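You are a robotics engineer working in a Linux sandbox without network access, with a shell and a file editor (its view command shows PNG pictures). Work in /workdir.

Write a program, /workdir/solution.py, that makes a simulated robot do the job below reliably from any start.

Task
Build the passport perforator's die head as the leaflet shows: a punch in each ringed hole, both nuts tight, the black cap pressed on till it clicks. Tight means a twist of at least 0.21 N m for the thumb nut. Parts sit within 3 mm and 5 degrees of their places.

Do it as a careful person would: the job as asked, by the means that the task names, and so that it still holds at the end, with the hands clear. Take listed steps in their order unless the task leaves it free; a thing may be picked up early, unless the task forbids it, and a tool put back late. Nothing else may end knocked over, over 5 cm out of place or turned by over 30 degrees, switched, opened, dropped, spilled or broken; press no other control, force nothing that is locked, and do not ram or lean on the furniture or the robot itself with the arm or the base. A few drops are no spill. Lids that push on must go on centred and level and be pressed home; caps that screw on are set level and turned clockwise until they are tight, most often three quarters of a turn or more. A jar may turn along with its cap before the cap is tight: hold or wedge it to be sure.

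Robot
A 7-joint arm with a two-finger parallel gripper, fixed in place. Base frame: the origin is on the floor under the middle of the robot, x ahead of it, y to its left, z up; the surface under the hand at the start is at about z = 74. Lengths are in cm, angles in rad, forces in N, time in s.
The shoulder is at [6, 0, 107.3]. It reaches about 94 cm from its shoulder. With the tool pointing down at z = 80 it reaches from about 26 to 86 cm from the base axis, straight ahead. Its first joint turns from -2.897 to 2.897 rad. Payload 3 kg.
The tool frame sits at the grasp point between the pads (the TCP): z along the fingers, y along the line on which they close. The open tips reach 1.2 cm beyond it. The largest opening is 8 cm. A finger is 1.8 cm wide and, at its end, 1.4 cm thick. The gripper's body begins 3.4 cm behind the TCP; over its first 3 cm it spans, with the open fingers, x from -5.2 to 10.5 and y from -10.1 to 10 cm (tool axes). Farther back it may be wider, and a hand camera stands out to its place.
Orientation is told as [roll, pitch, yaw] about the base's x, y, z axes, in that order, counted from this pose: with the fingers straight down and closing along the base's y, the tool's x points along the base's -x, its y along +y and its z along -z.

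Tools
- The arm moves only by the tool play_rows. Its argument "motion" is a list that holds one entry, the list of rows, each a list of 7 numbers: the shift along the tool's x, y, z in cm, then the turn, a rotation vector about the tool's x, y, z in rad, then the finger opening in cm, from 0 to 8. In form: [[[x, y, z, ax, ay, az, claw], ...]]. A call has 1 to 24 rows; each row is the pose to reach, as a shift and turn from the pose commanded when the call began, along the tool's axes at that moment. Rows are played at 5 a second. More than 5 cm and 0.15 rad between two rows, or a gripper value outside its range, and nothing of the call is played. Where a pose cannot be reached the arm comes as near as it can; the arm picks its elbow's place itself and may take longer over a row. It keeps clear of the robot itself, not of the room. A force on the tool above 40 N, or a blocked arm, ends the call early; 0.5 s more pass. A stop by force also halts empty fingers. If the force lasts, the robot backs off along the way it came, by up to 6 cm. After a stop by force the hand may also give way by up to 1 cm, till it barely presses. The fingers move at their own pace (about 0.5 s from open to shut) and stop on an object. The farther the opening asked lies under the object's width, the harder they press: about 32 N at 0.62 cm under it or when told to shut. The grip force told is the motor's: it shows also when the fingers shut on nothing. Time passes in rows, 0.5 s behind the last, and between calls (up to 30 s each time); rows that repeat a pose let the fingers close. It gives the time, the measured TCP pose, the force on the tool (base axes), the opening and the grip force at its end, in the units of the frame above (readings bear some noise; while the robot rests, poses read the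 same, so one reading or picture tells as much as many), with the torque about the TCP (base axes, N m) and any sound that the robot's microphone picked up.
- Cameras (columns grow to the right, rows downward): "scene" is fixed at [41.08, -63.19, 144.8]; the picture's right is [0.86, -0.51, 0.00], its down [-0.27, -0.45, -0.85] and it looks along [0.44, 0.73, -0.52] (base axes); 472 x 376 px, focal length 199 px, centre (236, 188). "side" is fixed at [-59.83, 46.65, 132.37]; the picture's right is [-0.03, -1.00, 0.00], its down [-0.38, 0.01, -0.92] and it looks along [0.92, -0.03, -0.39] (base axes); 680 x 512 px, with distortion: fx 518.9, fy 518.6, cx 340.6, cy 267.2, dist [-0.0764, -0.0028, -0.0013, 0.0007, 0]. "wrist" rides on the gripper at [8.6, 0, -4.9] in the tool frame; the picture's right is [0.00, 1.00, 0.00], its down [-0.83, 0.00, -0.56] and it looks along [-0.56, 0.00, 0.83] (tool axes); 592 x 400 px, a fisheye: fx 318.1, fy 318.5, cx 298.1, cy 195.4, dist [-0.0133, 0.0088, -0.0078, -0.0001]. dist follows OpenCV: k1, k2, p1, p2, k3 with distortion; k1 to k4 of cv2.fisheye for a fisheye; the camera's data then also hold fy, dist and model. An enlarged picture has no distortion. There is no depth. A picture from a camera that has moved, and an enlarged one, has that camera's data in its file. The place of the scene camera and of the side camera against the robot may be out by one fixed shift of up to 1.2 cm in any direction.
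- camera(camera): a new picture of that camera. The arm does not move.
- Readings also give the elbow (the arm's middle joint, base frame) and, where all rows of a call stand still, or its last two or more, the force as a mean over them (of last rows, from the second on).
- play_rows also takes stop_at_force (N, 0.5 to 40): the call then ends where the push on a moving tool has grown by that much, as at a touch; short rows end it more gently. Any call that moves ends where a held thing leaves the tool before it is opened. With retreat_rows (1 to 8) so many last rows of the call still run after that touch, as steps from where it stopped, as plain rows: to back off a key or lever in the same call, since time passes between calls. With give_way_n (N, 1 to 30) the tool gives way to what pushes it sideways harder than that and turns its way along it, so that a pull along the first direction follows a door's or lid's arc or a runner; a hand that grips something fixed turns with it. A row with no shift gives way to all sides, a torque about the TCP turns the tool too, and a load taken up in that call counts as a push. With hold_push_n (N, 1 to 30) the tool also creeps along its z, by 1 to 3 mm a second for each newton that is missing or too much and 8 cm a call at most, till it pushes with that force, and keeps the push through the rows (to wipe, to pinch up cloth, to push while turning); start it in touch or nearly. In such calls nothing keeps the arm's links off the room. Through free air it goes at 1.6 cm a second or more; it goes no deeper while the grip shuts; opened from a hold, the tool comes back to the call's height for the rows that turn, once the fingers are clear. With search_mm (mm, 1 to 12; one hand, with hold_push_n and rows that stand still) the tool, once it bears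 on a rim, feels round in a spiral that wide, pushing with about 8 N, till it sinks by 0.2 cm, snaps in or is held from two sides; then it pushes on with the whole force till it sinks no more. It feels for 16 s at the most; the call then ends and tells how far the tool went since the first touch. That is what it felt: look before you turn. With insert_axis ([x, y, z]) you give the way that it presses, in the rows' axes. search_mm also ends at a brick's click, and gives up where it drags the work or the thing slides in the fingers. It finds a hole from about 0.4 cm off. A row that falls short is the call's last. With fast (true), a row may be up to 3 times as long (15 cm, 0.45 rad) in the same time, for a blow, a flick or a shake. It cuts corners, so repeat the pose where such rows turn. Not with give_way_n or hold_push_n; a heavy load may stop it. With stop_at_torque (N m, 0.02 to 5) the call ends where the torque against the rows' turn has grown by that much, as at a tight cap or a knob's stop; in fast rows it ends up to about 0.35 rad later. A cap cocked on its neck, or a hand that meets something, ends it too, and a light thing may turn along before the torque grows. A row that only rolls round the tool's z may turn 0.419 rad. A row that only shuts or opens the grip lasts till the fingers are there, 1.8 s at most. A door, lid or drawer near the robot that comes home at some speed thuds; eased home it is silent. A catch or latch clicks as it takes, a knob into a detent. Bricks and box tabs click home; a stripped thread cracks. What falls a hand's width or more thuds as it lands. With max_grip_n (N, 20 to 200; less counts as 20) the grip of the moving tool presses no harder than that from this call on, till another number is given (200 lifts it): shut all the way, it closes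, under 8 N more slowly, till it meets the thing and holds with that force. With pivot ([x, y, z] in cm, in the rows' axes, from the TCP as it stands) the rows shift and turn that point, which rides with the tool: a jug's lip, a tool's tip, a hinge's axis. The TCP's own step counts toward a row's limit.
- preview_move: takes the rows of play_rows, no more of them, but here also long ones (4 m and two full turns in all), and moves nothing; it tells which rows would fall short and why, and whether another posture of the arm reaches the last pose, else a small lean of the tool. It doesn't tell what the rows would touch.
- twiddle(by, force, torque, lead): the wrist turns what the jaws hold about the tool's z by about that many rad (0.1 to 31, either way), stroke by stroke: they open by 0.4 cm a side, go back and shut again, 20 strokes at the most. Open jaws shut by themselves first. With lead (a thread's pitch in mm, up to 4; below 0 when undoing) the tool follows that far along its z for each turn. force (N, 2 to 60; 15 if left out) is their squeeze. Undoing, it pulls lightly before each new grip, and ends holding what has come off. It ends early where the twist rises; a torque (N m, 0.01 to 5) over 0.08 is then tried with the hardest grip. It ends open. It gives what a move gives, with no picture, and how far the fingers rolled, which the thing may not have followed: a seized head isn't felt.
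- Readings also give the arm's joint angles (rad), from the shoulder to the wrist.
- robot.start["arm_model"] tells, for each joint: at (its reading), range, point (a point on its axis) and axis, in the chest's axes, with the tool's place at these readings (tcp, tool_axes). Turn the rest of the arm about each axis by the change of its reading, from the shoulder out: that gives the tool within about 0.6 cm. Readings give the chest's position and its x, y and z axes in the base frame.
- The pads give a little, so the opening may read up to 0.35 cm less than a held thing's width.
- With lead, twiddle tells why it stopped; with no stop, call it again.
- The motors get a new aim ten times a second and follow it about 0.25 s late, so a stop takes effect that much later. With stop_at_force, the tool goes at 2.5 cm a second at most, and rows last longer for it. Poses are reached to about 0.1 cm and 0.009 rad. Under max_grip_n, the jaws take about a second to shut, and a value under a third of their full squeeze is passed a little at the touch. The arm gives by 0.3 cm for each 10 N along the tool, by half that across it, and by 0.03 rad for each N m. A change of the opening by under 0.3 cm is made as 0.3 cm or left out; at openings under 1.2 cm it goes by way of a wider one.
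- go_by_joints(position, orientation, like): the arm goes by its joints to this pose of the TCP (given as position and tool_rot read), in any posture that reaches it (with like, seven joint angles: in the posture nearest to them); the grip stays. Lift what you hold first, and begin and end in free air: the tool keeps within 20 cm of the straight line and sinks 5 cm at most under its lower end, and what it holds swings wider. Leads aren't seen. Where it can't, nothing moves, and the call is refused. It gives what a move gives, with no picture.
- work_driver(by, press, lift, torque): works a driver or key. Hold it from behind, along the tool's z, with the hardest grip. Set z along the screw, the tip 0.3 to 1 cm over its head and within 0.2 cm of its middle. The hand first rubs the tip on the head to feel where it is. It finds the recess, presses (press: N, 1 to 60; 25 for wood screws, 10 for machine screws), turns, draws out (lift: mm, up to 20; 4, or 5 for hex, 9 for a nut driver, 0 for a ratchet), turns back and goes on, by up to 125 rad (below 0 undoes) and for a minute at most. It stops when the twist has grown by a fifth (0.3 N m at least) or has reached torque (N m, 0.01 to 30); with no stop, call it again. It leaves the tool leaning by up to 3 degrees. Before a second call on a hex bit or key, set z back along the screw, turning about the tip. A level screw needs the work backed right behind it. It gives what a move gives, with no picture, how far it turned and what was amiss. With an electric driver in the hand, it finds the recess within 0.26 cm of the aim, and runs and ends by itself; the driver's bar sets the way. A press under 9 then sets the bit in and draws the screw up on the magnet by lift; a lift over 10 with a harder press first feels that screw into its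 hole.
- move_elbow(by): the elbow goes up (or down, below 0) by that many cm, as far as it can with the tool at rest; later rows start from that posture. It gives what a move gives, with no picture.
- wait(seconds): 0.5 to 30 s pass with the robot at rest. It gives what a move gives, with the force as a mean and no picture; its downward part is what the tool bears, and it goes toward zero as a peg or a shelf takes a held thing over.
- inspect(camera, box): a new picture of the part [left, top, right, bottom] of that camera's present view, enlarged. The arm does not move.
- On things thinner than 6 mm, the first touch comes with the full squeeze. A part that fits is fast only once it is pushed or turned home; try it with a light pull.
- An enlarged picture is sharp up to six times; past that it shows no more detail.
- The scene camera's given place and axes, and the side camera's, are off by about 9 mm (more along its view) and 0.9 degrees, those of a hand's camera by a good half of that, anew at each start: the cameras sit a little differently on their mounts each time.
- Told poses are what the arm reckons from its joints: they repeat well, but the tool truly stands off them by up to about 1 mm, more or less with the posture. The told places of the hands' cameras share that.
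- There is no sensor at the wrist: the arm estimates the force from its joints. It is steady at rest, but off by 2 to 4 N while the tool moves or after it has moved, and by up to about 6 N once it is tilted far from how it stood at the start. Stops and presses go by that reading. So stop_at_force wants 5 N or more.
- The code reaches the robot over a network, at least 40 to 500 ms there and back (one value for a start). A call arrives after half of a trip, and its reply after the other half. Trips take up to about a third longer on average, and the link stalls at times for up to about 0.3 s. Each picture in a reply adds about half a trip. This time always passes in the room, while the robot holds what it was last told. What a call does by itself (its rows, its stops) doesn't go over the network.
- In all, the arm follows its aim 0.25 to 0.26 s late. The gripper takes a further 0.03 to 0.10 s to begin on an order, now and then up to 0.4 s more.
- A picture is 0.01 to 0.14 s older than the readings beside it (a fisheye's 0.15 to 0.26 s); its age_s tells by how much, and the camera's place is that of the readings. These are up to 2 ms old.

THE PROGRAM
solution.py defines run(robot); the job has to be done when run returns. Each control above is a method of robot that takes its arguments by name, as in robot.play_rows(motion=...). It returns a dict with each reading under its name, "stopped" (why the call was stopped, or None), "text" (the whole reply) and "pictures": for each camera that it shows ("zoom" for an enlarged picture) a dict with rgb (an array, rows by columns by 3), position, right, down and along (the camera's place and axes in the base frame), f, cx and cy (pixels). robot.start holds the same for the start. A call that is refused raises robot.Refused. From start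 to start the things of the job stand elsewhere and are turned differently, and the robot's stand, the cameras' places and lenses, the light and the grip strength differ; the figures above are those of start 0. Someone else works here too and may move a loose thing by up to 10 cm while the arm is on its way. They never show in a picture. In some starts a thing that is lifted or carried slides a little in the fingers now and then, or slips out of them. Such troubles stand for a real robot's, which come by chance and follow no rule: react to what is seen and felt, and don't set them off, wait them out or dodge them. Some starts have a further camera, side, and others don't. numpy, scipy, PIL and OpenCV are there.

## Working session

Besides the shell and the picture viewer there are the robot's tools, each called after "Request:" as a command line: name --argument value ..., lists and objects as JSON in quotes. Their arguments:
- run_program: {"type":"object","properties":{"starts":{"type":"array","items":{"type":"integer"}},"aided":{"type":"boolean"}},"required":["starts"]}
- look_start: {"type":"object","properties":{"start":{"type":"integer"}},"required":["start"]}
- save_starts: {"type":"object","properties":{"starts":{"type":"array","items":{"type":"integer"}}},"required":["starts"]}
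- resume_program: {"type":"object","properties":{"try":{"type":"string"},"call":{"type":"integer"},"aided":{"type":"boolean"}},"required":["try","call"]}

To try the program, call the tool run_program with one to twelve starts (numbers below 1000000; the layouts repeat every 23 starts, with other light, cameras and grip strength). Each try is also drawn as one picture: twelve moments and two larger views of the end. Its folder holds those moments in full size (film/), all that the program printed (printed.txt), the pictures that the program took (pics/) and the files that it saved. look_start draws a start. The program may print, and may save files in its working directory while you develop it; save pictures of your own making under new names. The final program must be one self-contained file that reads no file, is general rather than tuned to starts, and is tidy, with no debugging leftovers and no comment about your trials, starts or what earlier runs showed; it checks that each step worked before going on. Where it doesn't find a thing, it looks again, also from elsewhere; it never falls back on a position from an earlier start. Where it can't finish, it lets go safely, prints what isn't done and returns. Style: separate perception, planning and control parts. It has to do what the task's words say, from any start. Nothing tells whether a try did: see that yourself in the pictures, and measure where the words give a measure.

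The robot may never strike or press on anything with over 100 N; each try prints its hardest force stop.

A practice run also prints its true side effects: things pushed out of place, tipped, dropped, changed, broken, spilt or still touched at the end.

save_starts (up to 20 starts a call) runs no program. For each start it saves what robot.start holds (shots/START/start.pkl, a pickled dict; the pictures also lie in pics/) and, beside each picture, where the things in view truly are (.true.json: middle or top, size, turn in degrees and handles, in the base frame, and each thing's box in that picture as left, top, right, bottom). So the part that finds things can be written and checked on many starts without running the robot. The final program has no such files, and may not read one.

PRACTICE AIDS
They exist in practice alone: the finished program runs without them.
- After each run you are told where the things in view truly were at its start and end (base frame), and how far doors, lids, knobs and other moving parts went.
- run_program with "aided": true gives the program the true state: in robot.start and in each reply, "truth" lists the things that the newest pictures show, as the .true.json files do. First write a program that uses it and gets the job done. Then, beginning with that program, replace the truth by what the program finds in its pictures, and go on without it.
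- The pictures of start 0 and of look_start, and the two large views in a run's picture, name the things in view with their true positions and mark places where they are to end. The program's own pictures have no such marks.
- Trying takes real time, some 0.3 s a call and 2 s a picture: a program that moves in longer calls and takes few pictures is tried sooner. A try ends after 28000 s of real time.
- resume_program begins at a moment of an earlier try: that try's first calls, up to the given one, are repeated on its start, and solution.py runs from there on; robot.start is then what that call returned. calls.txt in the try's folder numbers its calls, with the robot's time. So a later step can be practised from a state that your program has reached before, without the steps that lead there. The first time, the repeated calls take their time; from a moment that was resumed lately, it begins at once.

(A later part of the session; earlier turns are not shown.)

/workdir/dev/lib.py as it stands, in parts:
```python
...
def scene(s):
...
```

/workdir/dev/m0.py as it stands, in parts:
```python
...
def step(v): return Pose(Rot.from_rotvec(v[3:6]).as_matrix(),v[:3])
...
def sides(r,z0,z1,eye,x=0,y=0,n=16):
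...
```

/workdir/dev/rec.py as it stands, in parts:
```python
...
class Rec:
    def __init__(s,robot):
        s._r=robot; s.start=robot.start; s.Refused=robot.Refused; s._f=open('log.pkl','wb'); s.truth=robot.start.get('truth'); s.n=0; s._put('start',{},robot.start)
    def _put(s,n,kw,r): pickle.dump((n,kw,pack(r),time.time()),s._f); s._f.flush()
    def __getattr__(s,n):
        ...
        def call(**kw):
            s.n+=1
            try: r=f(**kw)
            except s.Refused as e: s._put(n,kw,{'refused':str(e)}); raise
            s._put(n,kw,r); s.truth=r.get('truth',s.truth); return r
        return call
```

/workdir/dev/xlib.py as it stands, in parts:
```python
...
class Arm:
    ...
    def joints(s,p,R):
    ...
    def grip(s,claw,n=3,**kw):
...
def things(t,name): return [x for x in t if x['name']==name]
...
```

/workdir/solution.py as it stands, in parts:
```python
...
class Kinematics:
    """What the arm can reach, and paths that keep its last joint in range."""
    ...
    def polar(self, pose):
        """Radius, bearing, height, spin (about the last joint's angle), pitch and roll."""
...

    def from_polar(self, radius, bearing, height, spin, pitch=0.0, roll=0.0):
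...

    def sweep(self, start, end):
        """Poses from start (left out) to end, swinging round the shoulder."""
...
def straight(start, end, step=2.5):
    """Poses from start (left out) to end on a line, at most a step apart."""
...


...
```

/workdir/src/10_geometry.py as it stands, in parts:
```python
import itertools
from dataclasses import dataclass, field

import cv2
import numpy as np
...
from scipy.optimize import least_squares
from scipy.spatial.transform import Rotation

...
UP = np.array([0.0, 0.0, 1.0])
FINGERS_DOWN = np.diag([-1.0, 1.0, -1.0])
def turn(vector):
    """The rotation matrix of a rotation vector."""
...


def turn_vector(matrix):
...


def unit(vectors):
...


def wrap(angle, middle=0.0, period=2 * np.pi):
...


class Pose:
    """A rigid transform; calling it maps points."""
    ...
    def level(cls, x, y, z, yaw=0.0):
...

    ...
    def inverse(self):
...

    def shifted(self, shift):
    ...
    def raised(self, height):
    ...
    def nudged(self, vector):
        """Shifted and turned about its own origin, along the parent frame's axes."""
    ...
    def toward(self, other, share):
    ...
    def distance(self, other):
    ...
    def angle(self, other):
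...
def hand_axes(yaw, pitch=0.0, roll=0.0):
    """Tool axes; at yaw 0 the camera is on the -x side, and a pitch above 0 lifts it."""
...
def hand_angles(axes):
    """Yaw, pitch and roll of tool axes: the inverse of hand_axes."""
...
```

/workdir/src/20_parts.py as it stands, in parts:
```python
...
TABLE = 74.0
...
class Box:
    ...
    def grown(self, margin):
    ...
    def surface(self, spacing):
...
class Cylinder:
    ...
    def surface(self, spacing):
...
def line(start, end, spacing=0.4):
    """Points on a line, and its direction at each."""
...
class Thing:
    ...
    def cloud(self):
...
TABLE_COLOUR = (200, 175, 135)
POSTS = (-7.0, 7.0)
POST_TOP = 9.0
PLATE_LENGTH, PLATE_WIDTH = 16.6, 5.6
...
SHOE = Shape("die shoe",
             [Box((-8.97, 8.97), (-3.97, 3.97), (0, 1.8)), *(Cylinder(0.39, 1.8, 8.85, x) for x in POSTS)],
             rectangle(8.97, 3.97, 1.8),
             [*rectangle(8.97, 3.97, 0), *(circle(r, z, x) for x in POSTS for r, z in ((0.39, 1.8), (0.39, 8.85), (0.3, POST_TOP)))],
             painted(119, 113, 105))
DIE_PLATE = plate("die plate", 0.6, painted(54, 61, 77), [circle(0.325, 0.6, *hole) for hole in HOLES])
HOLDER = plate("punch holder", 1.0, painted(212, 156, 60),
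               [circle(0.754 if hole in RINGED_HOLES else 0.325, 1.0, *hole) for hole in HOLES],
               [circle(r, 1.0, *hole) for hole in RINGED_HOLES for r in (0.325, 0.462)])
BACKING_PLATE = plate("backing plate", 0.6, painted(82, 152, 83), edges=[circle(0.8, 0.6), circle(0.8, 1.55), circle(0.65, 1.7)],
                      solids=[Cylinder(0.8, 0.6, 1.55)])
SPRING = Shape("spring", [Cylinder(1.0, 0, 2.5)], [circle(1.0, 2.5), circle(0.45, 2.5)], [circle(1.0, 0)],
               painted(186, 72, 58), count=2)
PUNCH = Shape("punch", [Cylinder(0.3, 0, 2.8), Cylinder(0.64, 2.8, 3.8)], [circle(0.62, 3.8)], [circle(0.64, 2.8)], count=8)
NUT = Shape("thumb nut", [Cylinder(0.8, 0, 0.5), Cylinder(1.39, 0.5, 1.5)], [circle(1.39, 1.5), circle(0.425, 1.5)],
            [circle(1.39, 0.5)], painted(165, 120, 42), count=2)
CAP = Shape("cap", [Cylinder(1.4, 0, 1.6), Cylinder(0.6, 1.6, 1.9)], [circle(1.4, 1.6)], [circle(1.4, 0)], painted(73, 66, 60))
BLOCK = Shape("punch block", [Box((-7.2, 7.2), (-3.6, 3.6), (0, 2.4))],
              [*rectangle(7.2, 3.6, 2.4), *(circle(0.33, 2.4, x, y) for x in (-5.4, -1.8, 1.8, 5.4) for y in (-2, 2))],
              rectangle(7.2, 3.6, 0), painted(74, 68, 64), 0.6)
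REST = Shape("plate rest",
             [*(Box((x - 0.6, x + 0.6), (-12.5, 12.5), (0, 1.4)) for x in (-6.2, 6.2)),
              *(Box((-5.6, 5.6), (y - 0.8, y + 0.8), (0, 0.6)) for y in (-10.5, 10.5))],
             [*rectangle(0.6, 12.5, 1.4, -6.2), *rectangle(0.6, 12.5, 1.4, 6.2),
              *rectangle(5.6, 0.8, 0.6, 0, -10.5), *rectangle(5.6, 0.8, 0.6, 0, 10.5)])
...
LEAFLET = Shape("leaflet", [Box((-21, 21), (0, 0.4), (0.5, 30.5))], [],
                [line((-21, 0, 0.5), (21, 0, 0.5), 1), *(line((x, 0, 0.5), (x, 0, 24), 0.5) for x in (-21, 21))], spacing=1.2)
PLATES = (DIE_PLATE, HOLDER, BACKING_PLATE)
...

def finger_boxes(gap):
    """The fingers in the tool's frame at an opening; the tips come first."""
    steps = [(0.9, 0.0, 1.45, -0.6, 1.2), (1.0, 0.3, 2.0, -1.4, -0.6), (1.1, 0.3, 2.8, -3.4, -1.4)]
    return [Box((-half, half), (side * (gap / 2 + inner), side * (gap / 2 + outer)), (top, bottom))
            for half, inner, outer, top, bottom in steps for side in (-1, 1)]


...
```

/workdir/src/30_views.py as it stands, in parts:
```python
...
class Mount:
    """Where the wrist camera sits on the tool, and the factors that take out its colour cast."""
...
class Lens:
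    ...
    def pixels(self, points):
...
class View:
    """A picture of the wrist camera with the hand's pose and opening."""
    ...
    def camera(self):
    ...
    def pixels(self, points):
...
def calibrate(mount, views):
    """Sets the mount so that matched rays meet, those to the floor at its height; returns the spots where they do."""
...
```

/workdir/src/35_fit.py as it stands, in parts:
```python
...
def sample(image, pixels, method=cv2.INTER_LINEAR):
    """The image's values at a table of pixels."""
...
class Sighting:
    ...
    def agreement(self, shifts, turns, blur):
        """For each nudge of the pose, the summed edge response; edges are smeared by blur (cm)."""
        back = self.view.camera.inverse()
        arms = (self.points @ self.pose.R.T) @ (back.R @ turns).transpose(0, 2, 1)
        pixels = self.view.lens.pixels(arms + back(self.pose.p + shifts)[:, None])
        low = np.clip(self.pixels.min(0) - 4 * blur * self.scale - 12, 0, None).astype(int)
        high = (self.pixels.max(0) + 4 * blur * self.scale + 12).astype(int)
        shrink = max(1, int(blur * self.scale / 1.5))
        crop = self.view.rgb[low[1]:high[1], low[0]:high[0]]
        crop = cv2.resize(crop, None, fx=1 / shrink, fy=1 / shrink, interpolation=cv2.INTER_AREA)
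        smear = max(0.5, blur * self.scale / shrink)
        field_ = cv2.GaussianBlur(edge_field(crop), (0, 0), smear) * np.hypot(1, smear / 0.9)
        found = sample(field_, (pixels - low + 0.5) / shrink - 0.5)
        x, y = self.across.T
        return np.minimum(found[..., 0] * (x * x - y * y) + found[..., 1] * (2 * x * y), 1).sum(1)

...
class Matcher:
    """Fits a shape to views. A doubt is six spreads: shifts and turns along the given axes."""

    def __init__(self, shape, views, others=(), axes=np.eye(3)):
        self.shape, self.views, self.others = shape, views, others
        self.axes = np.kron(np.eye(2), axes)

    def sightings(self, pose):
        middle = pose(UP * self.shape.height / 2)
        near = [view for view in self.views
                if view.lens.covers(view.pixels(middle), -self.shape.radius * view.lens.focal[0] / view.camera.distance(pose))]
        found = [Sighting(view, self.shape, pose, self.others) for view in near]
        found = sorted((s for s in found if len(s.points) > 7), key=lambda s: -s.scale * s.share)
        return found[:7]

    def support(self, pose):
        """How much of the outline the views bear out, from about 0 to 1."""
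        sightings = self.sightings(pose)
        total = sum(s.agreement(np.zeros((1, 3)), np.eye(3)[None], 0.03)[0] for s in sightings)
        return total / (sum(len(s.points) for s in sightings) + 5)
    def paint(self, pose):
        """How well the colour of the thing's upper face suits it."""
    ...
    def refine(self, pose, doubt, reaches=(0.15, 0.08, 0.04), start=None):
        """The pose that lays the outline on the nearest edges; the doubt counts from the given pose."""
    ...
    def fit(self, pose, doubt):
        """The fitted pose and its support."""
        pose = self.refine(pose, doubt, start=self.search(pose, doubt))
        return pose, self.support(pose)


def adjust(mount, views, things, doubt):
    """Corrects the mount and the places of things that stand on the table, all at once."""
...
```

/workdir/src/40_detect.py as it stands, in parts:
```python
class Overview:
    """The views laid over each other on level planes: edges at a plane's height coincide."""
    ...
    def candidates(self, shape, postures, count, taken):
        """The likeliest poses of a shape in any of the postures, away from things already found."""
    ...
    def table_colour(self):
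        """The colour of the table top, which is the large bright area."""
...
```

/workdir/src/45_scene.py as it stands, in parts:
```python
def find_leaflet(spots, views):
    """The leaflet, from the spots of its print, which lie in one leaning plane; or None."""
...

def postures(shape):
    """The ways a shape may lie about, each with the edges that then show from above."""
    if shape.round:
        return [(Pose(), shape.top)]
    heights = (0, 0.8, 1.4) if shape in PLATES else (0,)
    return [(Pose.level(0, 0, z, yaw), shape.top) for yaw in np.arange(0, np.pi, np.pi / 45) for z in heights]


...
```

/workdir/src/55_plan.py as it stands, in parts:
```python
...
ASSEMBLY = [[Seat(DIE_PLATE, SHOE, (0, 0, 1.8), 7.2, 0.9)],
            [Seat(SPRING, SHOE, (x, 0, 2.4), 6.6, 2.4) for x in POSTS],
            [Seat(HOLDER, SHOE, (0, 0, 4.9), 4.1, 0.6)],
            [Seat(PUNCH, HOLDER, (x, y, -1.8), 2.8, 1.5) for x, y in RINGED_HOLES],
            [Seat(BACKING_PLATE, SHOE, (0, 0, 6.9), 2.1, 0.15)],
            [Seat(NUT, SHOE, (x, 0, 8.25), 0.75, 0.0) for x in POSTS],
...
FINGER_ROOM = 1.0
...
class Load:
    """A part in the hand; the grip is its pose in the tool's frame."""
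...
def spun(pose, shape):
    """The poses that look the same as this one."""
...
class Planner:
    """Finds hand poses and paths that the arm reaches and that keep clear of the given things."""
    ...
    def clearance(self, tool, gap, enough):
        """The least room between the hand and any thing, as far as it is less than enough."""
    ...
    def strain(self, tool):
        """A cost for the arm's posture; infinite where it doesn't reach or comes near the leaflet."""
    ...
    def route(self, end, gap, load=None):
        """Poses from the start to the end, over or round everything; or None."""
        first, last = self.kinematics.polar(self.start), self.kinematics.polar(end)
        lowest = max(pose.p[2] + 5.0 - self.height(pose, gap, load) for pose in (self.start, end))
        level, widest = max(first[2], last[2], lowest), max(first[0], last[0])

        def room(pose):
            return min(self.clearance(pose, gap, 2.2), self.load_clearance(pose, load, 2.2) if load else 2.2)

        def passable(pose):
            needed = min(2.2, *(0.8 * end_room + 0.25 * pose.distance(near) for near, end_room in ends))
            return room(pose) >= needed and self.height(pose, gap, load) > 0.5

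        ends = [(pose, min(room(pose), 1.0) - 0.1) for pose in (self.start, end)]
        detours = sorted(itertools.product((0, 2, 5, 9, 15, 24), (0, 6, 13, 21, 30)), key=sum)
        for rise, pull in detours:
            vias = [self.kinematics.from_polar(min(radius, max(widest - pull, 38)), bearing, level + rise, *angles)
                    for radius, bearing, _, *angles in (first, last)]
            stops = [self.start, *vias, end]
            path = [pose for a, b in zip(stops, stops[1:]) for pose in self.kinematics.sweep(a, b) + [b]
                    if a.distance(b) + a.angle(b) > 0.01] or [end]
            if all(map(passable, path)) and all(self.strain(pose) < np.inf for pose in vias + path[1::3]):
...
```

```bash
cd /workdir; python - <<'EOF'
s=open('src/55_plan.py').read()
s=s.replace("self.kinematics.from_polar(min(radius, max(widest - pull, 38)), bearing","self.kinematics.from_polar(max(min(radius, widest - pull), 38), bearing")
s=s.rstrip('\n')+'''

    def viewpoints(self, centre, distance, gap):
        """Hand poses from which the camera sees a place from several sides."""
        poses = []
        for spin, lean in ((-3.0, 0.15), (-1.5, 0.4), (0.0, 0.45), (1.4, 0.35)):
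            axes = hand_axes(self.kinematics.bearing(centre) - spin, CAMERA_SLANT - lean)
            pose = Pose(centre - axes @ (CAMERA_PLACE + distance * CAMERA_AHEAD), axes)
            inward = unit((self.kinematics.points[0] - centre) * [1, 1, 0])
            nearby = (pose.shifted(inward * pull + UP * rise) for pull, rise in ((0, 0), (-8, 0), (7, 3), (14, 6), (21, 9)))
            poses += itertools.islice((p for p in nearby if self.strain(p) < 0.8 and self.clearance(p, gap, 2.0) > 1.9), 1)
        return poses if self.kinematics.spin(self.start) < -0.8 else poses[::-1]

    def free_spots(self, shape, table, near):
        """Level poses on the table with room round them for a part and the fingers, the handiest first."""
        outline = shape.bounds.grown(2.5).surface(1.5)
        outline = outline[outline[:, 2] == outline[:, 2].min()]
        taken = cKDTree(self.points[:2].T)
        bearings = self.kinematics.bearing(near) + np.arange(-1.2, 1.21, 0.06)
        yaws = (0,) if shape.round else np.arange(4) * np.pi / 4
        spots = [Pose.level(*self.kinematics.from_polar(radius, bearing, 0, 0).p[:2], TABLE, bearing + yaw)
                 for radius in range(42, 75, 4) for bearing in bearings for yaw in yaws]
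        spots.sort(key=lambda spot: np.linalg.norm(spot.p - near))
        return (spot for spot in spots if table.holds(spot(outline)) and taken.query(spot(outline)[:, :2])[0].min() > 1.2)
'''
open('src/55_plan.py','w').write(s)
s=open('src/10_geometry.py').read()
s=s.replace("from scipy.spatial.transform","from scipy.spatial import cKDTree\nfrom scipy.spatial.transform").replace("import dataclass, field","import dataclass")
open('src/10_geometry.py','w').write(s)
s=open('src/20_parts.py').read()
s=s.replace('''

def finger_boxes''','''
CAMERA_PLACE = np.array([8.6, 0, -4.9])
CAMERA_AHEAD = np.array([-0.5625, 0, 0.8268])
CAMERA_SLANT = 0.597


def finger_boxes''')
open('src/20_parts.py','w').write(s)
s=open('src/35_fit.py').read()
s=s.replace('''    """Fits a shape to views. A doubt is six spreads: shifts and turns along the given axes."""

    def __init__(self, shape, views, others=(), axes=np.eye(3)):
        self.shape, self.views, self.others = shape, views, others
        self.axes = np.kron(np.eye(2), axes)
''','''    """Fits a shape to views.

    A doubt is six spreads: shifts and turns along the given axes, about a pivot that lies by
    the given offset from the thing's origin.
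    """

    def __init__(self, shape, views, others=(), axes=np.eye(3), pivot=np.zeros(3)):
        self.shape, self.views, self.others = shape, views, others
        self.axes = np.kron(np.eye(2), axes)
        self.axes[:3, 3:] = np.cross(pivot, axes.T).T
''')
s=s.replace("field_ =","field =").replace("sample(field_,","sample(field,")
s=s.replace('''        """The fitted pose and its support."""
        pose = self.refine(pose, doubt, start=self.search(pose, doubt))
        return pose, self.support(pose)''','''        """The fitted pose, and a rating from 0 to 1 of how well edges and colour bear it out."""
        pose = self.refine(pose, doubt, start=self.search(pose, doubt))
        return pose, self.support(pose) * (0.3 + 0.7 * self.paint(pose))''')
open('src/35_fit.py','w').write(s)
s=open('src/45_scene.py').read()
s=s[:s.index('def postures')]+'''RESTING_TILTS = {SPRING: [np.pi / 2], PUNCH: [np.pi / 2 - 0.12], NUT: [np.pi / 2, np.pi], CAP: [np.pi / 2, np.pi]}
LEAST_RATING = 0.27


def resting(shape, tilt, yaw):
    """The pose of a shape tipped over by the tilt, with its middle over the origin and its lowest point level with it."""
    axes = turn(yaw * UP) @ turn((0, tilt, 0))
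    x, y, _ = axes[:, 2] * shape.height / 2
    return Pose((-x, -y, -(shape.cloud @ axes[2]).min()), axes)


def postures(shape, fallen):
    """The ways a shape may stand about or have fallen, each with the edges that then show from above."""
    if not shape.round:
        heights = (0, 0.8, 1.4) if shape in PLATES else (0,)
        return [(Pose.level(0, 0, z, yaw), shape.top) for yaw in np.arange(0, np.pi, np.pi / 45) for z in heights]
    if not fallen:
        return [(Pose(), shape.top)]
    poses = [resting(shape, tilt, yaw) for tilt in RESTING_TILTS[shape] for yaw in np.arange(24 if tilt < 2 else 1) * np.pi / 12]
    return [(pose, [shape.outline(pose.inverse()(100 * UP))]) for pose in poses]


def usual_doubt(shape, pose):
    """How a thing of this shape may be off a rough pose in which it rests."""
    if shape in PLATES:
        return np.array([0.4, 0.4, 0.5, 0.12, 0.12, 0.05])
    if shape.round:
        return np.array([0.15, 0.15, 0, 0, 0, 0.1 * (abs(pose.R[2, 2]) < 0.98)])
    return np.array([0.3, 0.3, 0, 0, 0, 0.03])


def overlap(thing, other):
    """Whether two things would have to share their space."""
    points = other.pose.inverse()(thing.cloud())
    inside = np.any([solid.distance(points) < 0.15 for solid in other.shape.solids], axis=0)
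    return inside.mean() > 0.2 or np.linalg.norm(thing.middle - other.middle) < 0.9


class TableTop:
    """Where the table top is: what has its colour, and what that encloses."""

    def __init__(self, overview):
        like = (np.ptp(np.log((overview.colour + 8) / np.add(TABLE_COLOUR, 8)), axis=-1) < 0.16) & (overview.colour[..., 0] > 150)
        like = cv2.morphologyEx(like.astype(np.uint8), cv2.MORPH_OPEN, np.ones((21, 21), np.uint8))
        _, areas, sizes, _ = cv2.connectedComponentsWithStats(like)
        rows, columns = np.nonzero(areas == 1 + sizes[1:, cv2.CC_STAT_AREA].argmax())
        self.outline = ConvexHull(overview.origin + np.c_[columns, rows] * overview.CELL).equations

    def holds(self, points):
        return (points[:, :2] @ self.outline[:, :2].T + self.outline[:, 2]).max() < 0


class Scene:
    """The things on the table as last seen; the stack is the shoe and the parts seated on it."""

    SEARCH_ORDER = (SHOE, BLOCK, HOLDER, BACKING_PLATE, DIE_PLATE, SPRING, CAP, REST, NUT, PUNCH)

    def __init__(self):
        self.things, self.seated, self.table = [], [], None

    def all(self, shape):
        return [thing for thing in self.things if thing.shape is shape]

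    def loose(self, shape):
        return [thing for thing in self.all(shape) if thing not in self.seated]

    def others(self, *things):
        return [thing for thing in self.things if thing not in things]

    def missing(self):
        return [shape for shape in self.SEARCH_ORDER if len(self.all(shape)) < shape.count]

    def forget(self, thing):
        self.things = self.others(thing)

    def survey(self, views, low, high):
        """Calibrates the camera on views of the whole table and finds the things in them."""
        mount = views[0].mount
        spots = calibrate(mount, views)
        mount.balance = mount.balance * TABLE_COLOUR / Overview(views[::3], low, high).table_colour()
        self.search(views, Overview(views, low, high), (SHOE, BLOCK, SPRING, CAP))
        if self.things:
            adjust(mount, views, self.things, np.array([0.3, 0.3, 0.3, 0.005, 0.005, 0.005]))
        self.things += filter(None, [find_leaflet(spots, views)])
        overview = Overview(views, low, high, self.all(LEAFLET))
        self.table = TableTop(overview)
        self.search(views, overview, self.missing())

    def search(self, views, overview, shapes, fallen=False):
        """Adds the missing things of these shapes, as far as the views bear them out."""
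        for shape in shapes:
            count = shape.count - len(self.all(shape))
            matcher = Matcher(shape, views, self.things)
            roughs = [pose for way in {False, fallen and shape.round}
                      for pose in overview.candidates(shape, postures(shape, way), count + 4, self.things)]
            fits = [matcher.fit(pose, usual_doubt(shape, pose)) for pose in roughs]
            for pose, rating in sorted(fits, key=lambda fit: -fit[1]):
                thing = Thing(shape, pose)
                if rating > LEAST_RATING and shape in self.missing() and not any(overlap(thing, other) for other in self.things):
                    self.things = self.things + [thing]

    def revise(self, views, centre, radius):
        """Checks the things round a place against new views, and looks there for those that are missing."""
        for thing in self.near(centre, radius):
            if self.in_sight(thing, views) and not self.track(thing, views, usual_doubt(thing.shape, thing.pose) / 2):
                self.forget(thing)
        overview = Overview(views, centre[:2] - radius - 14, centre[:2] + radius + 14, self.all(LEAFLET))
        self.search(views, overview, self.missing(), fallen=True)

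    def near(self, centre, radius):
        """The things round a place that stand by themselves."""
        return [thing for thing in self.things if thing not in self.seated and thing.shape is not LEAFLET
                and np.linalg.norm((thing.middle - centre)[:2]) < radius + thing.shape.radius / 2]

    def in_sight(self, thing, views):
        return any(s.share > 0.55 for s in Matcher(thing.shape, views, self.others(thing)).sightings(thing.pose))

    def track(self, thing, views, doubt, **frame):
        """Sets a thing to where the views show it; False if they don't show it near its place."""
        pose, rating = Matcher(thing.shape, views, self.others(thing), **frame).fit(thing.pose, doubt)
        if rating > LEAST_RATING:
            thing.pose = pose
        return rating > LEAST_RATING

    def track_stack(self, base, views):
        """Tracks one part of the stack and moves the rest along."""
        before = base.pose
        if not self.track(base, views, (0.2, 0.2, 0.1, 0.003, 0.003, 0.015)):
            return False
        for thing in self.all(SHOE) + self.seated:
            if thing is not base:
                thing.pose = base.pose @ before.inverse() @ thing.pose
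        return True
'''
open('src/45_scene.py','w').write(s)
s=open('src/10_geometry.py').read()
s=s.replace("import cKDTree","import ConvexHull, cKDTree")
open('src/10_geometry.py','w').write(s)
EOF
cat > src/60_arm.py <<'EOF'
# =====================================================================================
# Control
# =====================================================================================


class Mishap(Exception):
    """A step didn't work; it may be tried again."""


class Arm:
    """Moves the hand through poses given in the base frame."""

    ROWS_PER_CALL = 24

    def __init__(self, robot):
        self.robot, self.claw, self.sounds = robot, 8.0, []
        self.read(robot.start)
        self.aim = self.pose

    def read(self, reply):
        self.pose = Pose(reply["position"], Rotation.from_euler("xyz", reply["tool_rot"]).as_matrix() @ FINGERS_DOWN)
        self.gap, self.joints, self.stopped = reply["finger_gap"], reply["joint angles"], reply.get("stopped")
        self.sounds += [line for line in reply.get("text", "").splitlines() if line.startswith("heard")]

    def play(self, path, claws=None, **options):
        """Goes through the poses; False if the arm stopped on the way."""
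        claws = claws or [self.claw] * len(path)
        self.claw = claws[-1]
        for first in range(0, len(path), self.ROWS_PER_CALL):
            poses = path[first:first + self.ROWS_PER_CALL]
            steps = [self.aim.inverse() @ pose for pose in poses]
            rows = [np.r_[step.p, turn_vector(step.R), claw].tolist() for step, claw in zip(steps, claws[first:])]
            self.read(self.robot.play_rows(motion=[rows], **options))
            if self.stopped:
                self.aim = self.pose
                return False
            self.aim = poses[-1]
        self.aim = self.aim.toward(self.pose, 0.5)
        return True

    def move(self, pose):
        """Goes straight to a pose in free air and comes to rest there."""
        if not self.play(straight(self.aim, pose) + [pose]):
            raise Mishap(f"the arm was stopped ({self.stopped})")

    def feel(self, pose, step=0.4, force=7.0):
        """Goes straight toward a pose till it is there or touches something; tells how far short it is."""
        self.play(straight(self.aim, pose, step), stop_at_force=force)
        return self.pose.distance(pose)

    def line_up(self, pose):
        """Comes down the last bit to a pose, as exactly as the joints allow."""
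        self.move(pose.raised(0.5))
        for height in (0.25, 0.1, 0.0):
            if height < 0.25 and np.linalg.norm((self.pose.p - pose.p)[:2]) < 0.04 and self.pose.angle(pose) < 0.007:
                break
            self.move(pose.raised(height))

    def wiggle(self):
        """Circles ever wider under a light push, to slip off a rim."""
        start = self.aim
        shares = np.linspace(0, 1, 21)[1:]
        path = [start.nudged(np.array([0.18 * s * np.cos(16 * s), 0.18 * s * np.sin(16 * s), -0.15, 0, 0, 0.01 * np.sin(25 * s)]))
                for s in shares]
        self.play(path + [start.raised(-0.15)], stop_at_force=25)

    def set_fingers(self, claw):
        self.play([self.aim], [claw])

    def twiddle(self, **options):
        self.read(self.robot.twiddle(**options))
        self.aim, self.claw = self.pose, self.gap


class Eye:
    """Takes views with the wrist camera."""

    def __init__(self, robot, arm):
        self.robot, self.arm = robot, arm
        self.mount = Mount(arm.pose, robot.camera(camera="wrist")["pictures"]["wrist"])

    def view(self):
        return View(self.robot.camera(camera="wrist")["pictures"]["wrist"], self.arm.pose, self.arm.gap, self.mount)

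    def close_up(self, centre, radius):
        """An enlarged view of a place."""
        lens = self.mount.lens
        local = (self.arm.pose @ self.mount.pose).inverse()(centre)
        half = np.clip(radius / np.linalg.norm(local) * lens.focal[0], 50, 190)
        middle = np.clip(lens.pixels(local), half, lens.size - half)
        box = [int(side) for side in (*(middle - half), *(middle + half))]
        picture = self.robot.inspect(camera="wrist", box=box)["pictures"]["zoom"]
        return View(picture, self.arm.pose, self.arm.gap, self.mount)
EOF
cat > src/70_job.py <<'EOF'
class Handler:
    """Looks round, travels, picks parts up and sets them down."""

    SURVEY_HEIGHT = TABLE + 30.5
    SURVEY_RINGS = ((42, 0.0, 0.25), (58, -1.5, 0.35), (68, -3.0, 0.45))
    SURVEY_STEP = 0.37

    def __init__(self, robot):
        self.arm = Arm(robot)
        self.eye = Eye(robot, self.arm)
        self.kinematics = Kinematics(robot.start)
        self.scene = Scene()
        self.load = None

    def planner(self, *but):
        held = [self.load.thing] if self.load else []
        return Planner(self.kinematics, self.scene.others(*but, *held), self.arm.aim)

    def go(self, pose, claw=None):
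        """Travels to a pose, clear of all things."""
        claw = self.arm.claw if claw is None else claw
        path = self.planner().route(pose, max(claw, self.arm.gap), self.load)
        if path is None:
            raise Mishap("there is no free way")
        if not self.arm.play(path + [pose], [claw] * (len(path) + 1)):
            raise Mishap(f"the arm was stopped on its way ({self.arm.stopped})")

    def ring_views(self, ring, bearings):
        """Views from high up along an arc round the shoulder, from the nearer end on."""
        radius, spin, pitch = ring
        here = self.kinematics.bearing(self.arm.aim.p)
        bearings = sorted((b for b in bearings if abs(b) < 2.5), reverse=here > np.mean(bearings))
        views = []
        for bearing in bearings:
            pose = self.kinematics.from_polar(radius, bearing, self.SURVEY_HEIGHT, spin, pitch)
            if self.arm.play(self.kinematics.sweep(self.arm.aim, pose) + [pose]):
                views.append(self.eye.view())
        return views

    def survey(self):
        """Finds the leaflet with a first sweep, then all things on the table before it."""
        self.arm.move(Pose((*self.arm.aim.p[:2], self.SURVEY_HEIGHT), self.arm.aim.R))
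        here = self.kinematics.bearing(self.arm.aim.p)
        swept = here + self.SURVEY_STEP * np.arange(-2, 3)
        views = self.ring_views(self.SURVEY_RINGS[0], swept)
        leaflet = find_leaflet(calibrate(self.eye.mount, views), views)
        middle = self.kinematics.bearing(leaflet.pose.p) if leaflet else here
        bearings = middle + self.SURVEY_STEP * np.arange(-2.5, 3)
        further = [b for b in bearings if abs(swept - b).min() > 0.6 * self.SURVEY_STEP]
        views += self.ring_views(self.SURVEY_RINGS[0], further) if further else []
        for ring in self.SURVEY_RINGS[1:]:
            views += self.ring_views(ring, bearings)
        corners = np.array([self.kinematics.from_polar(r, middle + b, 0, 0).p[:2] for r in (24, 100) for b in np.linspace(-1.2, 1.2, 9)])
        self.scene.survey(views, corners.min(0), corners.max(0))

    def look_round(self, centre, radius=16.0):
        """Looks at a place from several sides and brings the scene up to date there."""
        centre = np.array([*centre[:2], TABLE + 1])
        views = []
        for pose in self.planner().viewpoints(centre, 1.7 * radius, 8.0):
            self.go(pose, None if self.load else 8.0)
            views.append(self.eye.view())
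        if views:
            self.scene.revise(views, centre, radius)

    def all_in_place(self, target):
        """Whether a view from here still shows the target, and the things round it, in their places."""
        views = [self.eye.view()]
        neighbours = [thing for thing in self.scene.near(target.middle, 14) if thing is not target and self.scene.in_sight(thing, views)]
        return (self.scene.track(target, views, usual_doubt(target.shape, target.pose) / 2)
                and all(self.scene.still_there(thing, views) for thing in neighbours))

    def pick(self, thing, use_cost):
        """Takes a thing up; False if there is no way to grasp it."""
        seen_from = None
        for _ in range(4):
            grasp, _ = self.planner(thing).grasp(thing, use_cost)
            if grasp is None:
                return False
            hover = grasp.tool.raised(Planner.HOVER)
            if seen_from and seen_from.distance(hover) < 2.5 and seen_from.angle(hover) < 0.6:
                break
            self.go(hover, grasp.width + FINGER_ROOM)
            if not self.all_in_place(thing):
                raise Mishap(f"things have moved round the {thing.shape.name}", thing.middle)
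            seen_from = hover
        self.go(hover, grasp.width + FINGER_ROOM) if seen_from.distance(hover) > 2.5 else self.arm.move(hover)
        self.arm.feel(grasp.tool.raised(1.5), 1.0)
        if self.arm.feel(grasp.tool.raised(-0.08 * (grasp.width == PLATE_WIDTH)), 0.25) > 0.3:
            raise Mishap(f"the fingers didn't get down round the {thing.shape.name}", thing.middle)
        self.arm.set_fingers(0.0)
        if not -0.4 < self.arm.gap - grasp.width < 0.3:
            raise Mishap(f"the fingers didn't shut on the {thing.shape.name}", thing.middle)
        self.load = Load(thing, self.arm.pose.inverse() @ thing.pose, grasp.width)
        self.arm.move(hover)
        return True

    def track_load(self, views):
        """Finds from views how the load sits in the fingers."""
        thing, tool = self.load.thing, self.arm.pose
        thing.pose = tool @ self.load.grip
        frame = dict(axes=tool.R, pivot=tool(0.4 * UP) - thing.pose.p)
        for doubt in ((0.12, 0.1, 0.12, 0.02, 0.04, 0.01), (0.4, 0.1, 0.4, 0.05, 0.2, 0.03)):
            if self.scene.track(thing, views, doubt, **frame):
                self.load.grip = tool.inverse() @ thing.pose
                return True
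        return False

    def release(self, rise):
        """Lets go of the load where it is and draws the hand up."""
        load, self.load = self.load, None
        load.thing.pose = self.arm.pose @ load.grip
        self.arm.set_fingers(load.width + FINGER_ROOM)
        self.arm.move(self.arm.aim.raised(rise))

    def set_aside(self):
        """Puts the load on a free spot of the table, upright if it can be, else on its side."""
        load, planner = self.load, self.planner()
        shape = load.thing.shape
        for tilt in [0] * (shape is not PUNCH) + RESTING_TILTS.get(shape, []):
            for spot in itertools.islice(planner.free_spots(shape, self.scene.table, self.arm.pose.p), 12):
                goals = [spot @ Pose.level(0, 0, 0, yaw) @ pose for yaw in np.arange(12 if tilt else 1) * np.pi / 6
                         for pose in spun(resting(shape, tilt, 0), shape)]
                placing, _ = planner.placing(load, goals, 4.0, 2.0)
                if placing:
                    tool = (placing.goal @ load.grip.inverse()).raised(placing.drop)
                    self.go(tool.raised(Planner.HOVER))
                    self.arm.feel(tool.raised(-0.1), 0.3)
                    self.release(Planner.HOVER)
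                    load.thing.pose = placing.goal
                    return
        raise Mishap(f"there is no free spot for the {shape.name}")

    def recover(self, place):
        """Gets the hand clear after a mishap; looks round where something may have changed."""
        if self.load and abs(self.arm.gap - self.load.width) > 0.6:
            place = self.arm.pose.p
            self.scene.forget(self.load.thing)
            self.load = None
        if not self.load:
            self.arm.set_fingers(min(8.0, max(self.arm.claw, self.arm.gap + FINGER_ROOM)))
        low = self.planner().height(self.arm.pose, self.arm.gap, self.load)
        self.arm.move(self.arm.aim.raised(np.clip(POST_TOP + 1.5 - low, 0.5, 10)))
        if place is not None:
            self.look_round(place)


class Job:
    """Builds the die head step by step."""

    PITCH = 0.125
    NUT_SEAT = 7.5
    TRIES = 6

    def __init__(self, robot):
        self.hand = Handler(robot)
        self.arm, self.eye, self.scene = self.hand.arm, self.hand.eye, self.hand.scene
        self.refused = robot.Refused

    def steps(self):
        """The leaflet's steps in their order: what is done, and how."""
        seats = [(f"seat a {seat.shape.name}", partial(self.fill, seat)) for group in ASSEMBLY for seat in group]
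        nuts = [(f"{verb} thumb nut {k + 1}", partial(action, k))
                for verb, action in (("run down", self.run_down), ("tighten", self.tighten)) for k in range(len(POSTS))]
        return [("find the parts", self.find_parts), *seats[:-1], *nuts, seats[-1], ("press the cap home", self.press_cap)]

    def run(self):
        steps = self.steps()
        try:
            while steps:
                self.persist(steps[0][1])
                steps.pop(0)
        except (Mishap, self.refused) as trouble:
            print(f"Stopped, as {trouble.args[0]}. Not done: {', '.join(name for name, _ in steps)}.")
        else:
            print("The die head is built.")
        self.stand_clear()

    def persist(self, step):
        """Tries a step till it works, with a recovery after each mishap."""
        trouble = None
        for _ in range(self.TRIES):
            try:
                if trouble:
                    self.hand.recover(trouble.args[1] if len(trouble.args) > 1 else None)
                return step()
            except Mishap as mishap:
                trouble = mishap
        raise trouble

    def stand_clear(self):
        try:
            if self.hand.load:
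                self.hand.recover(None)
            if self.hand.load:
                self.hand.set_aside()
            self.arm.move(self.arm.aim.raised(np.clip(TABLE + 22 - self.arm.aim.p[2], 0, 12)))
        except (Mishap, self.refused) as trouble:
            print(f"The hand isn't clear, as {trouble.args[0]}.")

    def find_parts(self):
        self.hand.survey()
        if not self.scene.all(SHOE):
            raise Mishap("the die shoe isn't in sight")

    def base(self, shape):
        return (self.scene.all(SHOE) if shape is SHOE else [thing for thing in self.scene.seated if thing.shape is shape])[0]

    def placing(self, seat, load, planner, every=1):
        goals = spun(seat.pose(self.base(seat.base)), seat.shape)
        return planner.placing(load, goals[::every], seat.entry, seat.drop)

    def fetch(self, seat):
        """Takes up a part for the seat, with a grasp that suits the seat if there is one."""
        parts = self.scene.loose(seat.shape)
        if not parts:
            raise Mishap(f"no loose {seat.shape.name} is in sight")
        for part in sorted(parts, key=lambda part: -self.hand.kinematics.polar(part.pose)[0]):
            planner = self.hand.planner(part)
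            if self.hand.pick(part, lambda load: min(4.0, self.placing(seat, load, planner, 3 if seat.shape.round else 1)[1])):
                return
        raise Mishap(f"the {seat.shape.name} can't be grasped")

    def fill(self, seat):
        """Puts a part on the seat."""
        for _ in range(4):
            if not self.hand.load:
                self.fetch(seat)
            placing = self.sight(seat)
            if placing:
                part = self.hand.load.thing
                self.insert(seat, placing)
                return self.confirm(seat, part)
            self.hand.set_aside()
        raise Mishap(f"no grasp of the {seat.shape.name} suits its seat")

    def sight(self, seat):
        """Brings the load over the seat and measures both; gives the placing, or None if the grasp doesn't suit."""
        load, base = self.hand.load, self.base(seat.base)
        for _ in range(3):
            placing, _ = self.placing(seat, load, self.hand.planner())
            if placing is None:
                return None
            hover = (placing.goal @ load.grip.inverse()).raised(seat.entry + 1.6)
            self.hand.go(self.lookout(hover))
            on_base = base.pose.inverse() @ placing.goal
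            views = [self.eye.view()]
            if seat.shape.round:
                views.append(self.eye.close_up(placing.goal.p + (seat.entry + 1.6) * UP, 3.2))
            if not self.hand.track_load(views):
                raise Mishap(f"the {seat.shape.name} doesn't show in the fingers")
            if not self.scene.track_stack(base, views):
                raise Mishap(f"the {base.shape.name} isn't in its place", base.middle)
            placing, _ = self.hand.planner().placing(load, [base.pose @ on_base], seat.entry, seat.drop)
            if placing and (placing.goal @ load.grip.inverse()).angle(hover) < 0.15:
                return placing
        return None

    def lookout(self, hover):
        """A pose near the hover from which the load doesn't hide the stack."""
        if self.hand.load.thing.shape.round:
            return hover
        planner, across = self.hand.planner(), (hover @ self.hand.load.grip).R[:, 1]
        return min((hover.shifted(side * 7.5 * across) for side in (-1, 1)),
                   key=lambda pose: planner.strain(pose) - planner.clearance(pose, 6.0, 3.0))

    def insert(self, seat, placing):
        """Lowers the load into the seat and lets go."""
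        tool = placing.goal @ self.hand.load.grip.inverse()
        self.arm.move(tool.raised(seat.entry + 1.6))
        self.arm.line_up(tool.raised(seat.entry + 0.3))
        for _ in range(4):
            self.arm.feel(Pose((*self.arm.aim.p[:2], tool.p[2] + placing.drop - 0.05), self.arm.aim.R), 0.22)
            if self.arm.pose.p[2] - tool.p[2] - placing.drop < 0.3:
                return self.hand.release(max(4.0, seat.entry - placing.drop))
            self.arm.wiggle()
        raise Mishap(f"the {seat.shape.name} doesn't go home")

    def confirm(self, seat, part):
        """Checks by a view that the part has come to rest in its seat."""
        base = self.base(seat.base)
        part.pose = Pose(seat.pose(base).p, min(spun(seat.pose(base), part.shape), key=part.pose.angle).R)
        self.scene.seated.append(part)
        views = [self.eye.view()]
        self.scene.track_stack(base if part.shape.round else part, views)
        shown = self.scene.track(part, views, (0.04, 0.04, 0.3, 0.01, 0.01, 0.005))
        if not shown or part.pose.distance(seat.pose(base)) > 0.35:
            self.scene.seated.remove(part)
            raise Mishap(f"the {part.shape.name} isn't in its seat", base.middle)

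    def nut(self, number):
        return [thing for thing in self.scene.seated if thing.shape is NUT][number]

    def over_nut(self, nut, spin, rise=0.0):
        return Pose(nut.pose.p + (1.55 + rise) * UP, hand_axes(self.hand.kinematics.bearing(nut.pose.p) - spin))

    def gauge(self, nut):
        """Looks at a nut from above it; tells how far it has yet to go down."""
        self.hand.go(self.over_nut(nut, self.hand.kinematics.spin(self.arm.aim), 4.0), 3.8)
        views = [self.eye.view(), self.eye.close_up(nut.middle, 3.0)]
        plate = self.base(BACKING_PLATE)
        if not self.scene.track_stack(plate, views) or not self.scene.track(nut, views, (0.02, 0.02, 0.25, 0, 0, 0)):
            raise Mishap("the thumb nut doesn't show on its post", nut.middle)
        return plate.pose.inverse()(nut.pose.p)[2] - 0.6

    def strokes(self, nut, angle):
        """Turns a nut clockwise by the angle, stroke by stroke, following it down."""
        kinematics = self.hand.kinematics
        offset = self.arm.joints[6] - kinematics.spin(self.arm.pose)
        low, high = kinematics.low[6] - offset + 0.25, kinematics.high[6] - offset - 0.25
        count = int(angle / (high - low)) + 1
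        stroke = angle / count
        low = np.clip(kinematics.spin(self.arm.aim), low, high - stroke)
        self.hand.go(self.over_nut(nut, low, 3.0), 3.8)
        if self.arm.feel(self.over_nut(nut, low)) > 0.3:
            raise Mishap("the fingers didn't get down round the thumb nut")
        spins = np.linspace(low, low + stroke, int(stroke / 0.4) + 2)
        for number in range(count):
            if number:
                self.arm.play([self.over_nut(nut, spin) for spin in spins[::-1]], [3.8] * len(spins))
            sink = (spins - low) * self.PITCH / (2 * np.pi)
            if not self.arm.play([self.over_nut(nut, spin, -depth) for spin, depth in zip(spins, sink)], [0.0] * len(spins)):
                raise Mishap(f"turning the thumb nut was stopped ({self.arm.stopped})")
            nut.pose = nut.pose.raised(-sink[-1])
        self.arm.set_fingers(3.8)

    def run_down(self, number):
        """Screws a nut down to just over the plate, so that neither nut tips the plate."""
        nut = self.nut(number)
        for _ in range(3):
            height = self.gauge(nut)
            if height < 0.22:
                return
            self.strokes(nut, (height - 0.08) / self.PITCH * 2 * np.pi)
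        raise Mishap("the thumb nut doesn't run down")

    def tighten(self, number):
        """Turns a nut till the twist has risen, then once more with the full grip."""
        nut = self.nut(number)
        self.gauge(nut)
        if self.arm.feel(self.over_nut(nut, self.hand.kinematics.spin(self.arm.aim))) > 0.3:
            raise Mishap("the fingers didn't get down round the thumb nut")
        for _ in range(2):
            self.arm.twiddle(by=12.0, lead=10 * self.PITCH, torque=0.3)
            if self.arm.stopped:
                break
        self.gauge(nut)
        self.strokes(nut, 2.0)
        if self.gauge(nut) > 0.15:
            raise Mishap("the thumb nut isn't down on the plate")

    def press_cap(self):
        """Presses on the cap with the shut fingers, ever harder till it clicks."""
        cap = self.base(CAP)
        spin = self.hand.kinematics.spin(self.arm.aim)
        top = Pose(cap.pose.p + (CAP.height + 1.2) * UP, hand_axes(self.hand.kinematics.bearing(cap.pose.p) - spin))
        self.hand.go(top.raised(2.5), 0.0)
        self.arm.sounds.clear()
        for force in (20, 28, 36):
            self.arm.move(top.raised(0.5))
            self.arm.feel(top.raised(-1.6), 0.1, force)
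            if self.arm.sounds:
                break
        self.arm.move(top.raised(4.0))
        if not self.arm.sounds:
            raise Mishap("the cap doesn't click")


def run(robot):
    Job(robot).run()
EOF
python - <<'EOF'
s=open('/workdir/src/10_geometry.py').read()
s=s.replace("import dataclass\n","import dataclass\nfrom functools import partial\n")
open('/workdir/src/10_geometry.py','w').write(s)
s=open('/workdir/src/45_scene.py').read()
s=s.replace('''    def track(self, thing''','''    def still_there(self, thing, views):
        """Whether the views show a thing near its place, which is left as it is."""
        return Matcher(thing.shape, views, self.others(thing)).fit(thing.pose, usual_doubt(thing.shape, thing.pose) / 2)[1] > 0.15

    def track(self, thing''')
open('/workdir/src/45_scene.py','w').write(s)
EOF
cat > src/00_head.py <<'EOF'
"""Builds the passport perforator's die head.

Perception fits models of the parts to the wrist camera's pictures, planning finds grasps and
paths that keep clear of the other things, and control carries the leaflet's steps out and
checks each of them.
"""
EOF
cat > dev/wrap.py <<'EOF'

# ---------------- dev wrapper (not part of the final program) ----------------
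import sys as _sys, time as _time, traceback as _tb, pickle as _pk
_sys.path.insert(0,'/workdir/dev')
import rec as _rec
np.set_printoptions(precision=2,suppress=True,linewidth=250)
cv2.setNumThreads(1)
_T=open('trace.txt','w'); _S={'r':None,'t':0,'depth':0,'fits':open('fits.pkl','wb')}
def _f(x):
    if isinstance(x,Pose): return '%s/%s'%(x.p,np.array(hand_angles(x.R)) if x.R[2,2]<-.3 else turn_vector(x.R))
    if isinstance(x,Thing): return '%s@%s'%(x.shape.name,x.pose.p)
    if isinstance(x,Seat): return '%s%s'%(x.shape.name,np.array(x.place))
    if isinstance(x,Placing): return 'drop %.2f %s'%(x.drop,_f(x.goal))
    if isinstance(x,float): return '%.2f'%x
    if isinstance(x,list) and x and isinstance(x[0],View): return '%dv'%len(x)
    if callable(x): return '.'
    return str(x)[:60]
def _log(*a): print('%4d %6.1f'%(_S['r'].n,_S['r'].time),' '*_S['depth'],*a,file=_T,flush=True)
def _wrap(cls,name,pre=True,post=None):
    f=getattr(cls,name)
    def g(self,*a,**k):
        if pre: _log('>',name,*map(_f,a))
        _S['depth']+=1
        try: r=f(self,*a,**k)
        except Mishap as e:
            if not getattr(e,'seen',0): e.seen=1; _log('MISHAP',*e.args); print('%d M:'%_S['r'].n,e.args[0][:70])
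            raise
        finally: _S['depth']-=1
        if post: post(self,r,*a,**k)
        return r
    setattr(cls,name,g)
def _truth(shape,pose):
    mid=pose(UP*(4.5 if shape is SHOE else shape.height/2)); N={'punch':'die punch','spring':'urethane spring','cap':'strike cap','plate rest':'die plate rest'}
    c=[mid-x['centre'] for x in (_S['r'].truth or []) if x['name']==N.get(shape.name,shape.name)]
    return min(c,key=np.linalg.norm) if c else ''
_fit=Matcher.fit
def _fit2(self,pose,doubt):
    p,r=_fit(self,pose,doubt); caller=_sys._getframe(1).f_code.co_name
    if caller in('track','still_there'):
        _log('fit' if caller=='track' else 'chk',self.shape.name,'%.2f'%r,'d',p.p-pose.p,turn_vector(p.R@pose.R.T),'err',_truth(self.shape,p))
        _pk.dump(dict(n=_S['r'].n,caller=caller,shape=self.shape.name,views=[v.n for v in self.views],prior=(pose.p,pose.R),pose=(p.p,p.R),doubt=doubt,axes=self.axes,rating=r,others=[(t.shape.name,t.pose.p,t.pose.R) for t in self.others],mount=(self.views[0].mount.pose.p,self.views[0].mount.pose.R,self.views[0].mount.balance)),_S['fits']); _S['fits'].flush()
    return p,r
Matcher.fit=_fit2
_vi=View.__init__
def _vi2(self,*a): _vi(self,*a); self.n=_S['r'].n
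View.__init__=_vi2
def _scene(self,r,*a,**k): _log('scene',len(self.things),'missing',[s.name for s in self.missing()],*[_f(t)+('T%.1f'%t.pose.tilt if t.pose.tilt>.05 else '') for t in self.things if t not in self.seated])
for _n in('fill','run_down','tighten','press_cap','confirm','insert','strokes'): _wrap(Job,_n)
_wrap(Job,'sight',post=lambda s,r,*a:_log('=',_f(r),'grip',_f(s.hand.load.grip)))
_wrap(Job,'gauge',pre=False,post=lambda s,r,*a:_log('gauge %.2f'%r))
_wrap(Job,'fetch',pre=False)
for _n in('pick','set_aside','recover','look_round','release'): _wrap(Handler,_n)
_wrap(Handler,'go',pre=False,post=lambda s,r,*a:_log('went',_f(s.arm.pose),'e',s.arm.pose.p-a[0].p,'q',np.array(s.arm.joints)[[2,3,4,6]]))
_wrap(Scene,'survey',pre=False,post=_scene); _wrap(Scene,'revise',pre=False,post=_scene)
_wrap(Arm,'feel',pre=False,post=lambda s,r,*a:_log('feel e',s.pose.p-a[0].p,(s.stopped or '')[:50]))
_wrap(Arm,'line_up',pre=False,post=lambda s,r,*a:_log('lined',s.pose.p-a[0].p,turn_vector(s.pose.R@a[0].R.T)*10))
_wrap(Arm,'wiggle'); _wrap(Arm,'set_fingers',pre=False,post=lambda s,r,*a:_log('fingers',a[0],s.gap))
_wrap(Arm,'twiddle',pre=False,post=lambda s,r,*a,**k:_log('twiddle',s.stopped))
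_run=run
def run(robot):
    _S['r']=r=_rec.Rec(robot); t=_time.time(); c=_time.process_time()
    try: _run(r)
    except Exception: print(_tb.format_exc()[-900:])
    print('calls %d sim %.0f real %.0f cpu %.0f'%(r.n,r.time,_time.time()-t,_time.process_time()-c))
EOF
python - <<'EOF'
s=open('/workdir/dev/rec.py').read()
s=s.replace("s.n=0; s._put","s.n=0; s.time=0; s._put").replace("s._put(n,kw,r); s.truth","s._put(n,kw,r); s.time=r.get('time',s.time); s.truth")
open('/workdir/dev/rec.py','w').write(s)
EOF
cat > dev/build.sh <<'EOF'
#!/bin/bash
# build.sh [dev]  -> solution.py
cd /workdir
python - "$@" <<'PY'
import glob,sys
parts=[open(f).read().strip('\n') for f in sorted(glob.glob('src/[0-9]*.py'))]
text=parts[0]+'\n'+'\n\n\n'.join(parts[1:])+'\n'
if 'dev' in sys.argv: text+=open('dev/wrap.py').read()
compile(text,'solution.py','exec'); open('solution.py','w').write(text); print(len(text.splitlines()),'lines')
PY
EOF
chmod +x dev/build.sh; dev/build.sh dev
cat > tmp/t12.py <<'EOF'
import sys; sys.path.insert(0,'/workdir/dev')
from lib import *
ims=[]
for s in map(int,sys.argv[1:]):
    st,V,T,m,spots=survey(s,False); k=Kinematics(st); here=k.bearing(st['position']); o=np.argsort(abs(np.radians(np.arange(-44,112,22.))-here))[:5]; W=[V[i] for i in sorted(o)]
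    L=find_leaflet(calibrate(m,W),W); K=scene(s)[4]
    print(s,'here %.2f'%here,'leaflet %.2f'%k.bearing(K[0].pose.p),'found',L and round(k.bearing(L.pose.p),2))
EOF
python tmp/t12.py $(seq 0 22)
```

```text
1734 lines
0 here 0.65 leaflet 0.78 found None
1 here 1.11 leaflet 1.10 found 1.11
2 here 0.60 leaflet 0.78 found 0.77
3 here 1.50 leaflet 0.85 found None
4 here 1.32 leaflet 0.84 found None
5 here 1.25 leaflet 0.65 found None
6 here 0.30 leaflet 0.88 found None
7 here -0.32 leaflet 0.69 found None
8 here 0.98 leaflet 0.65 found 0.65
9 here 0.29 leaflet 0.78 found None
10 here -0.17 leaflet 0.71 found None
11 here 0.46 leaflet 0.90 found None
12 here 0.60 leaflet 1.00 found 1.02
13 here 1.62 leaflet 0.99 found 1.05
14 here 0.03 leaflet 0.07 found 0.06
15 here -0.19 leaflet 0.57 found None
16 here 0.74 leaflet 0.85 found 0.83
17 here 0.18 leaflet 1.18 found None
18 here 0.31 leaflet 0.68 found 0.69
19 here 0.12 leaflet 0.75 found None
20 here -0.27 leaflet 0.79 found 0.78
21 here -0.10 leaflet 0.80 found None
22 here 1.13 leaflet 0.64 found 0.63
```

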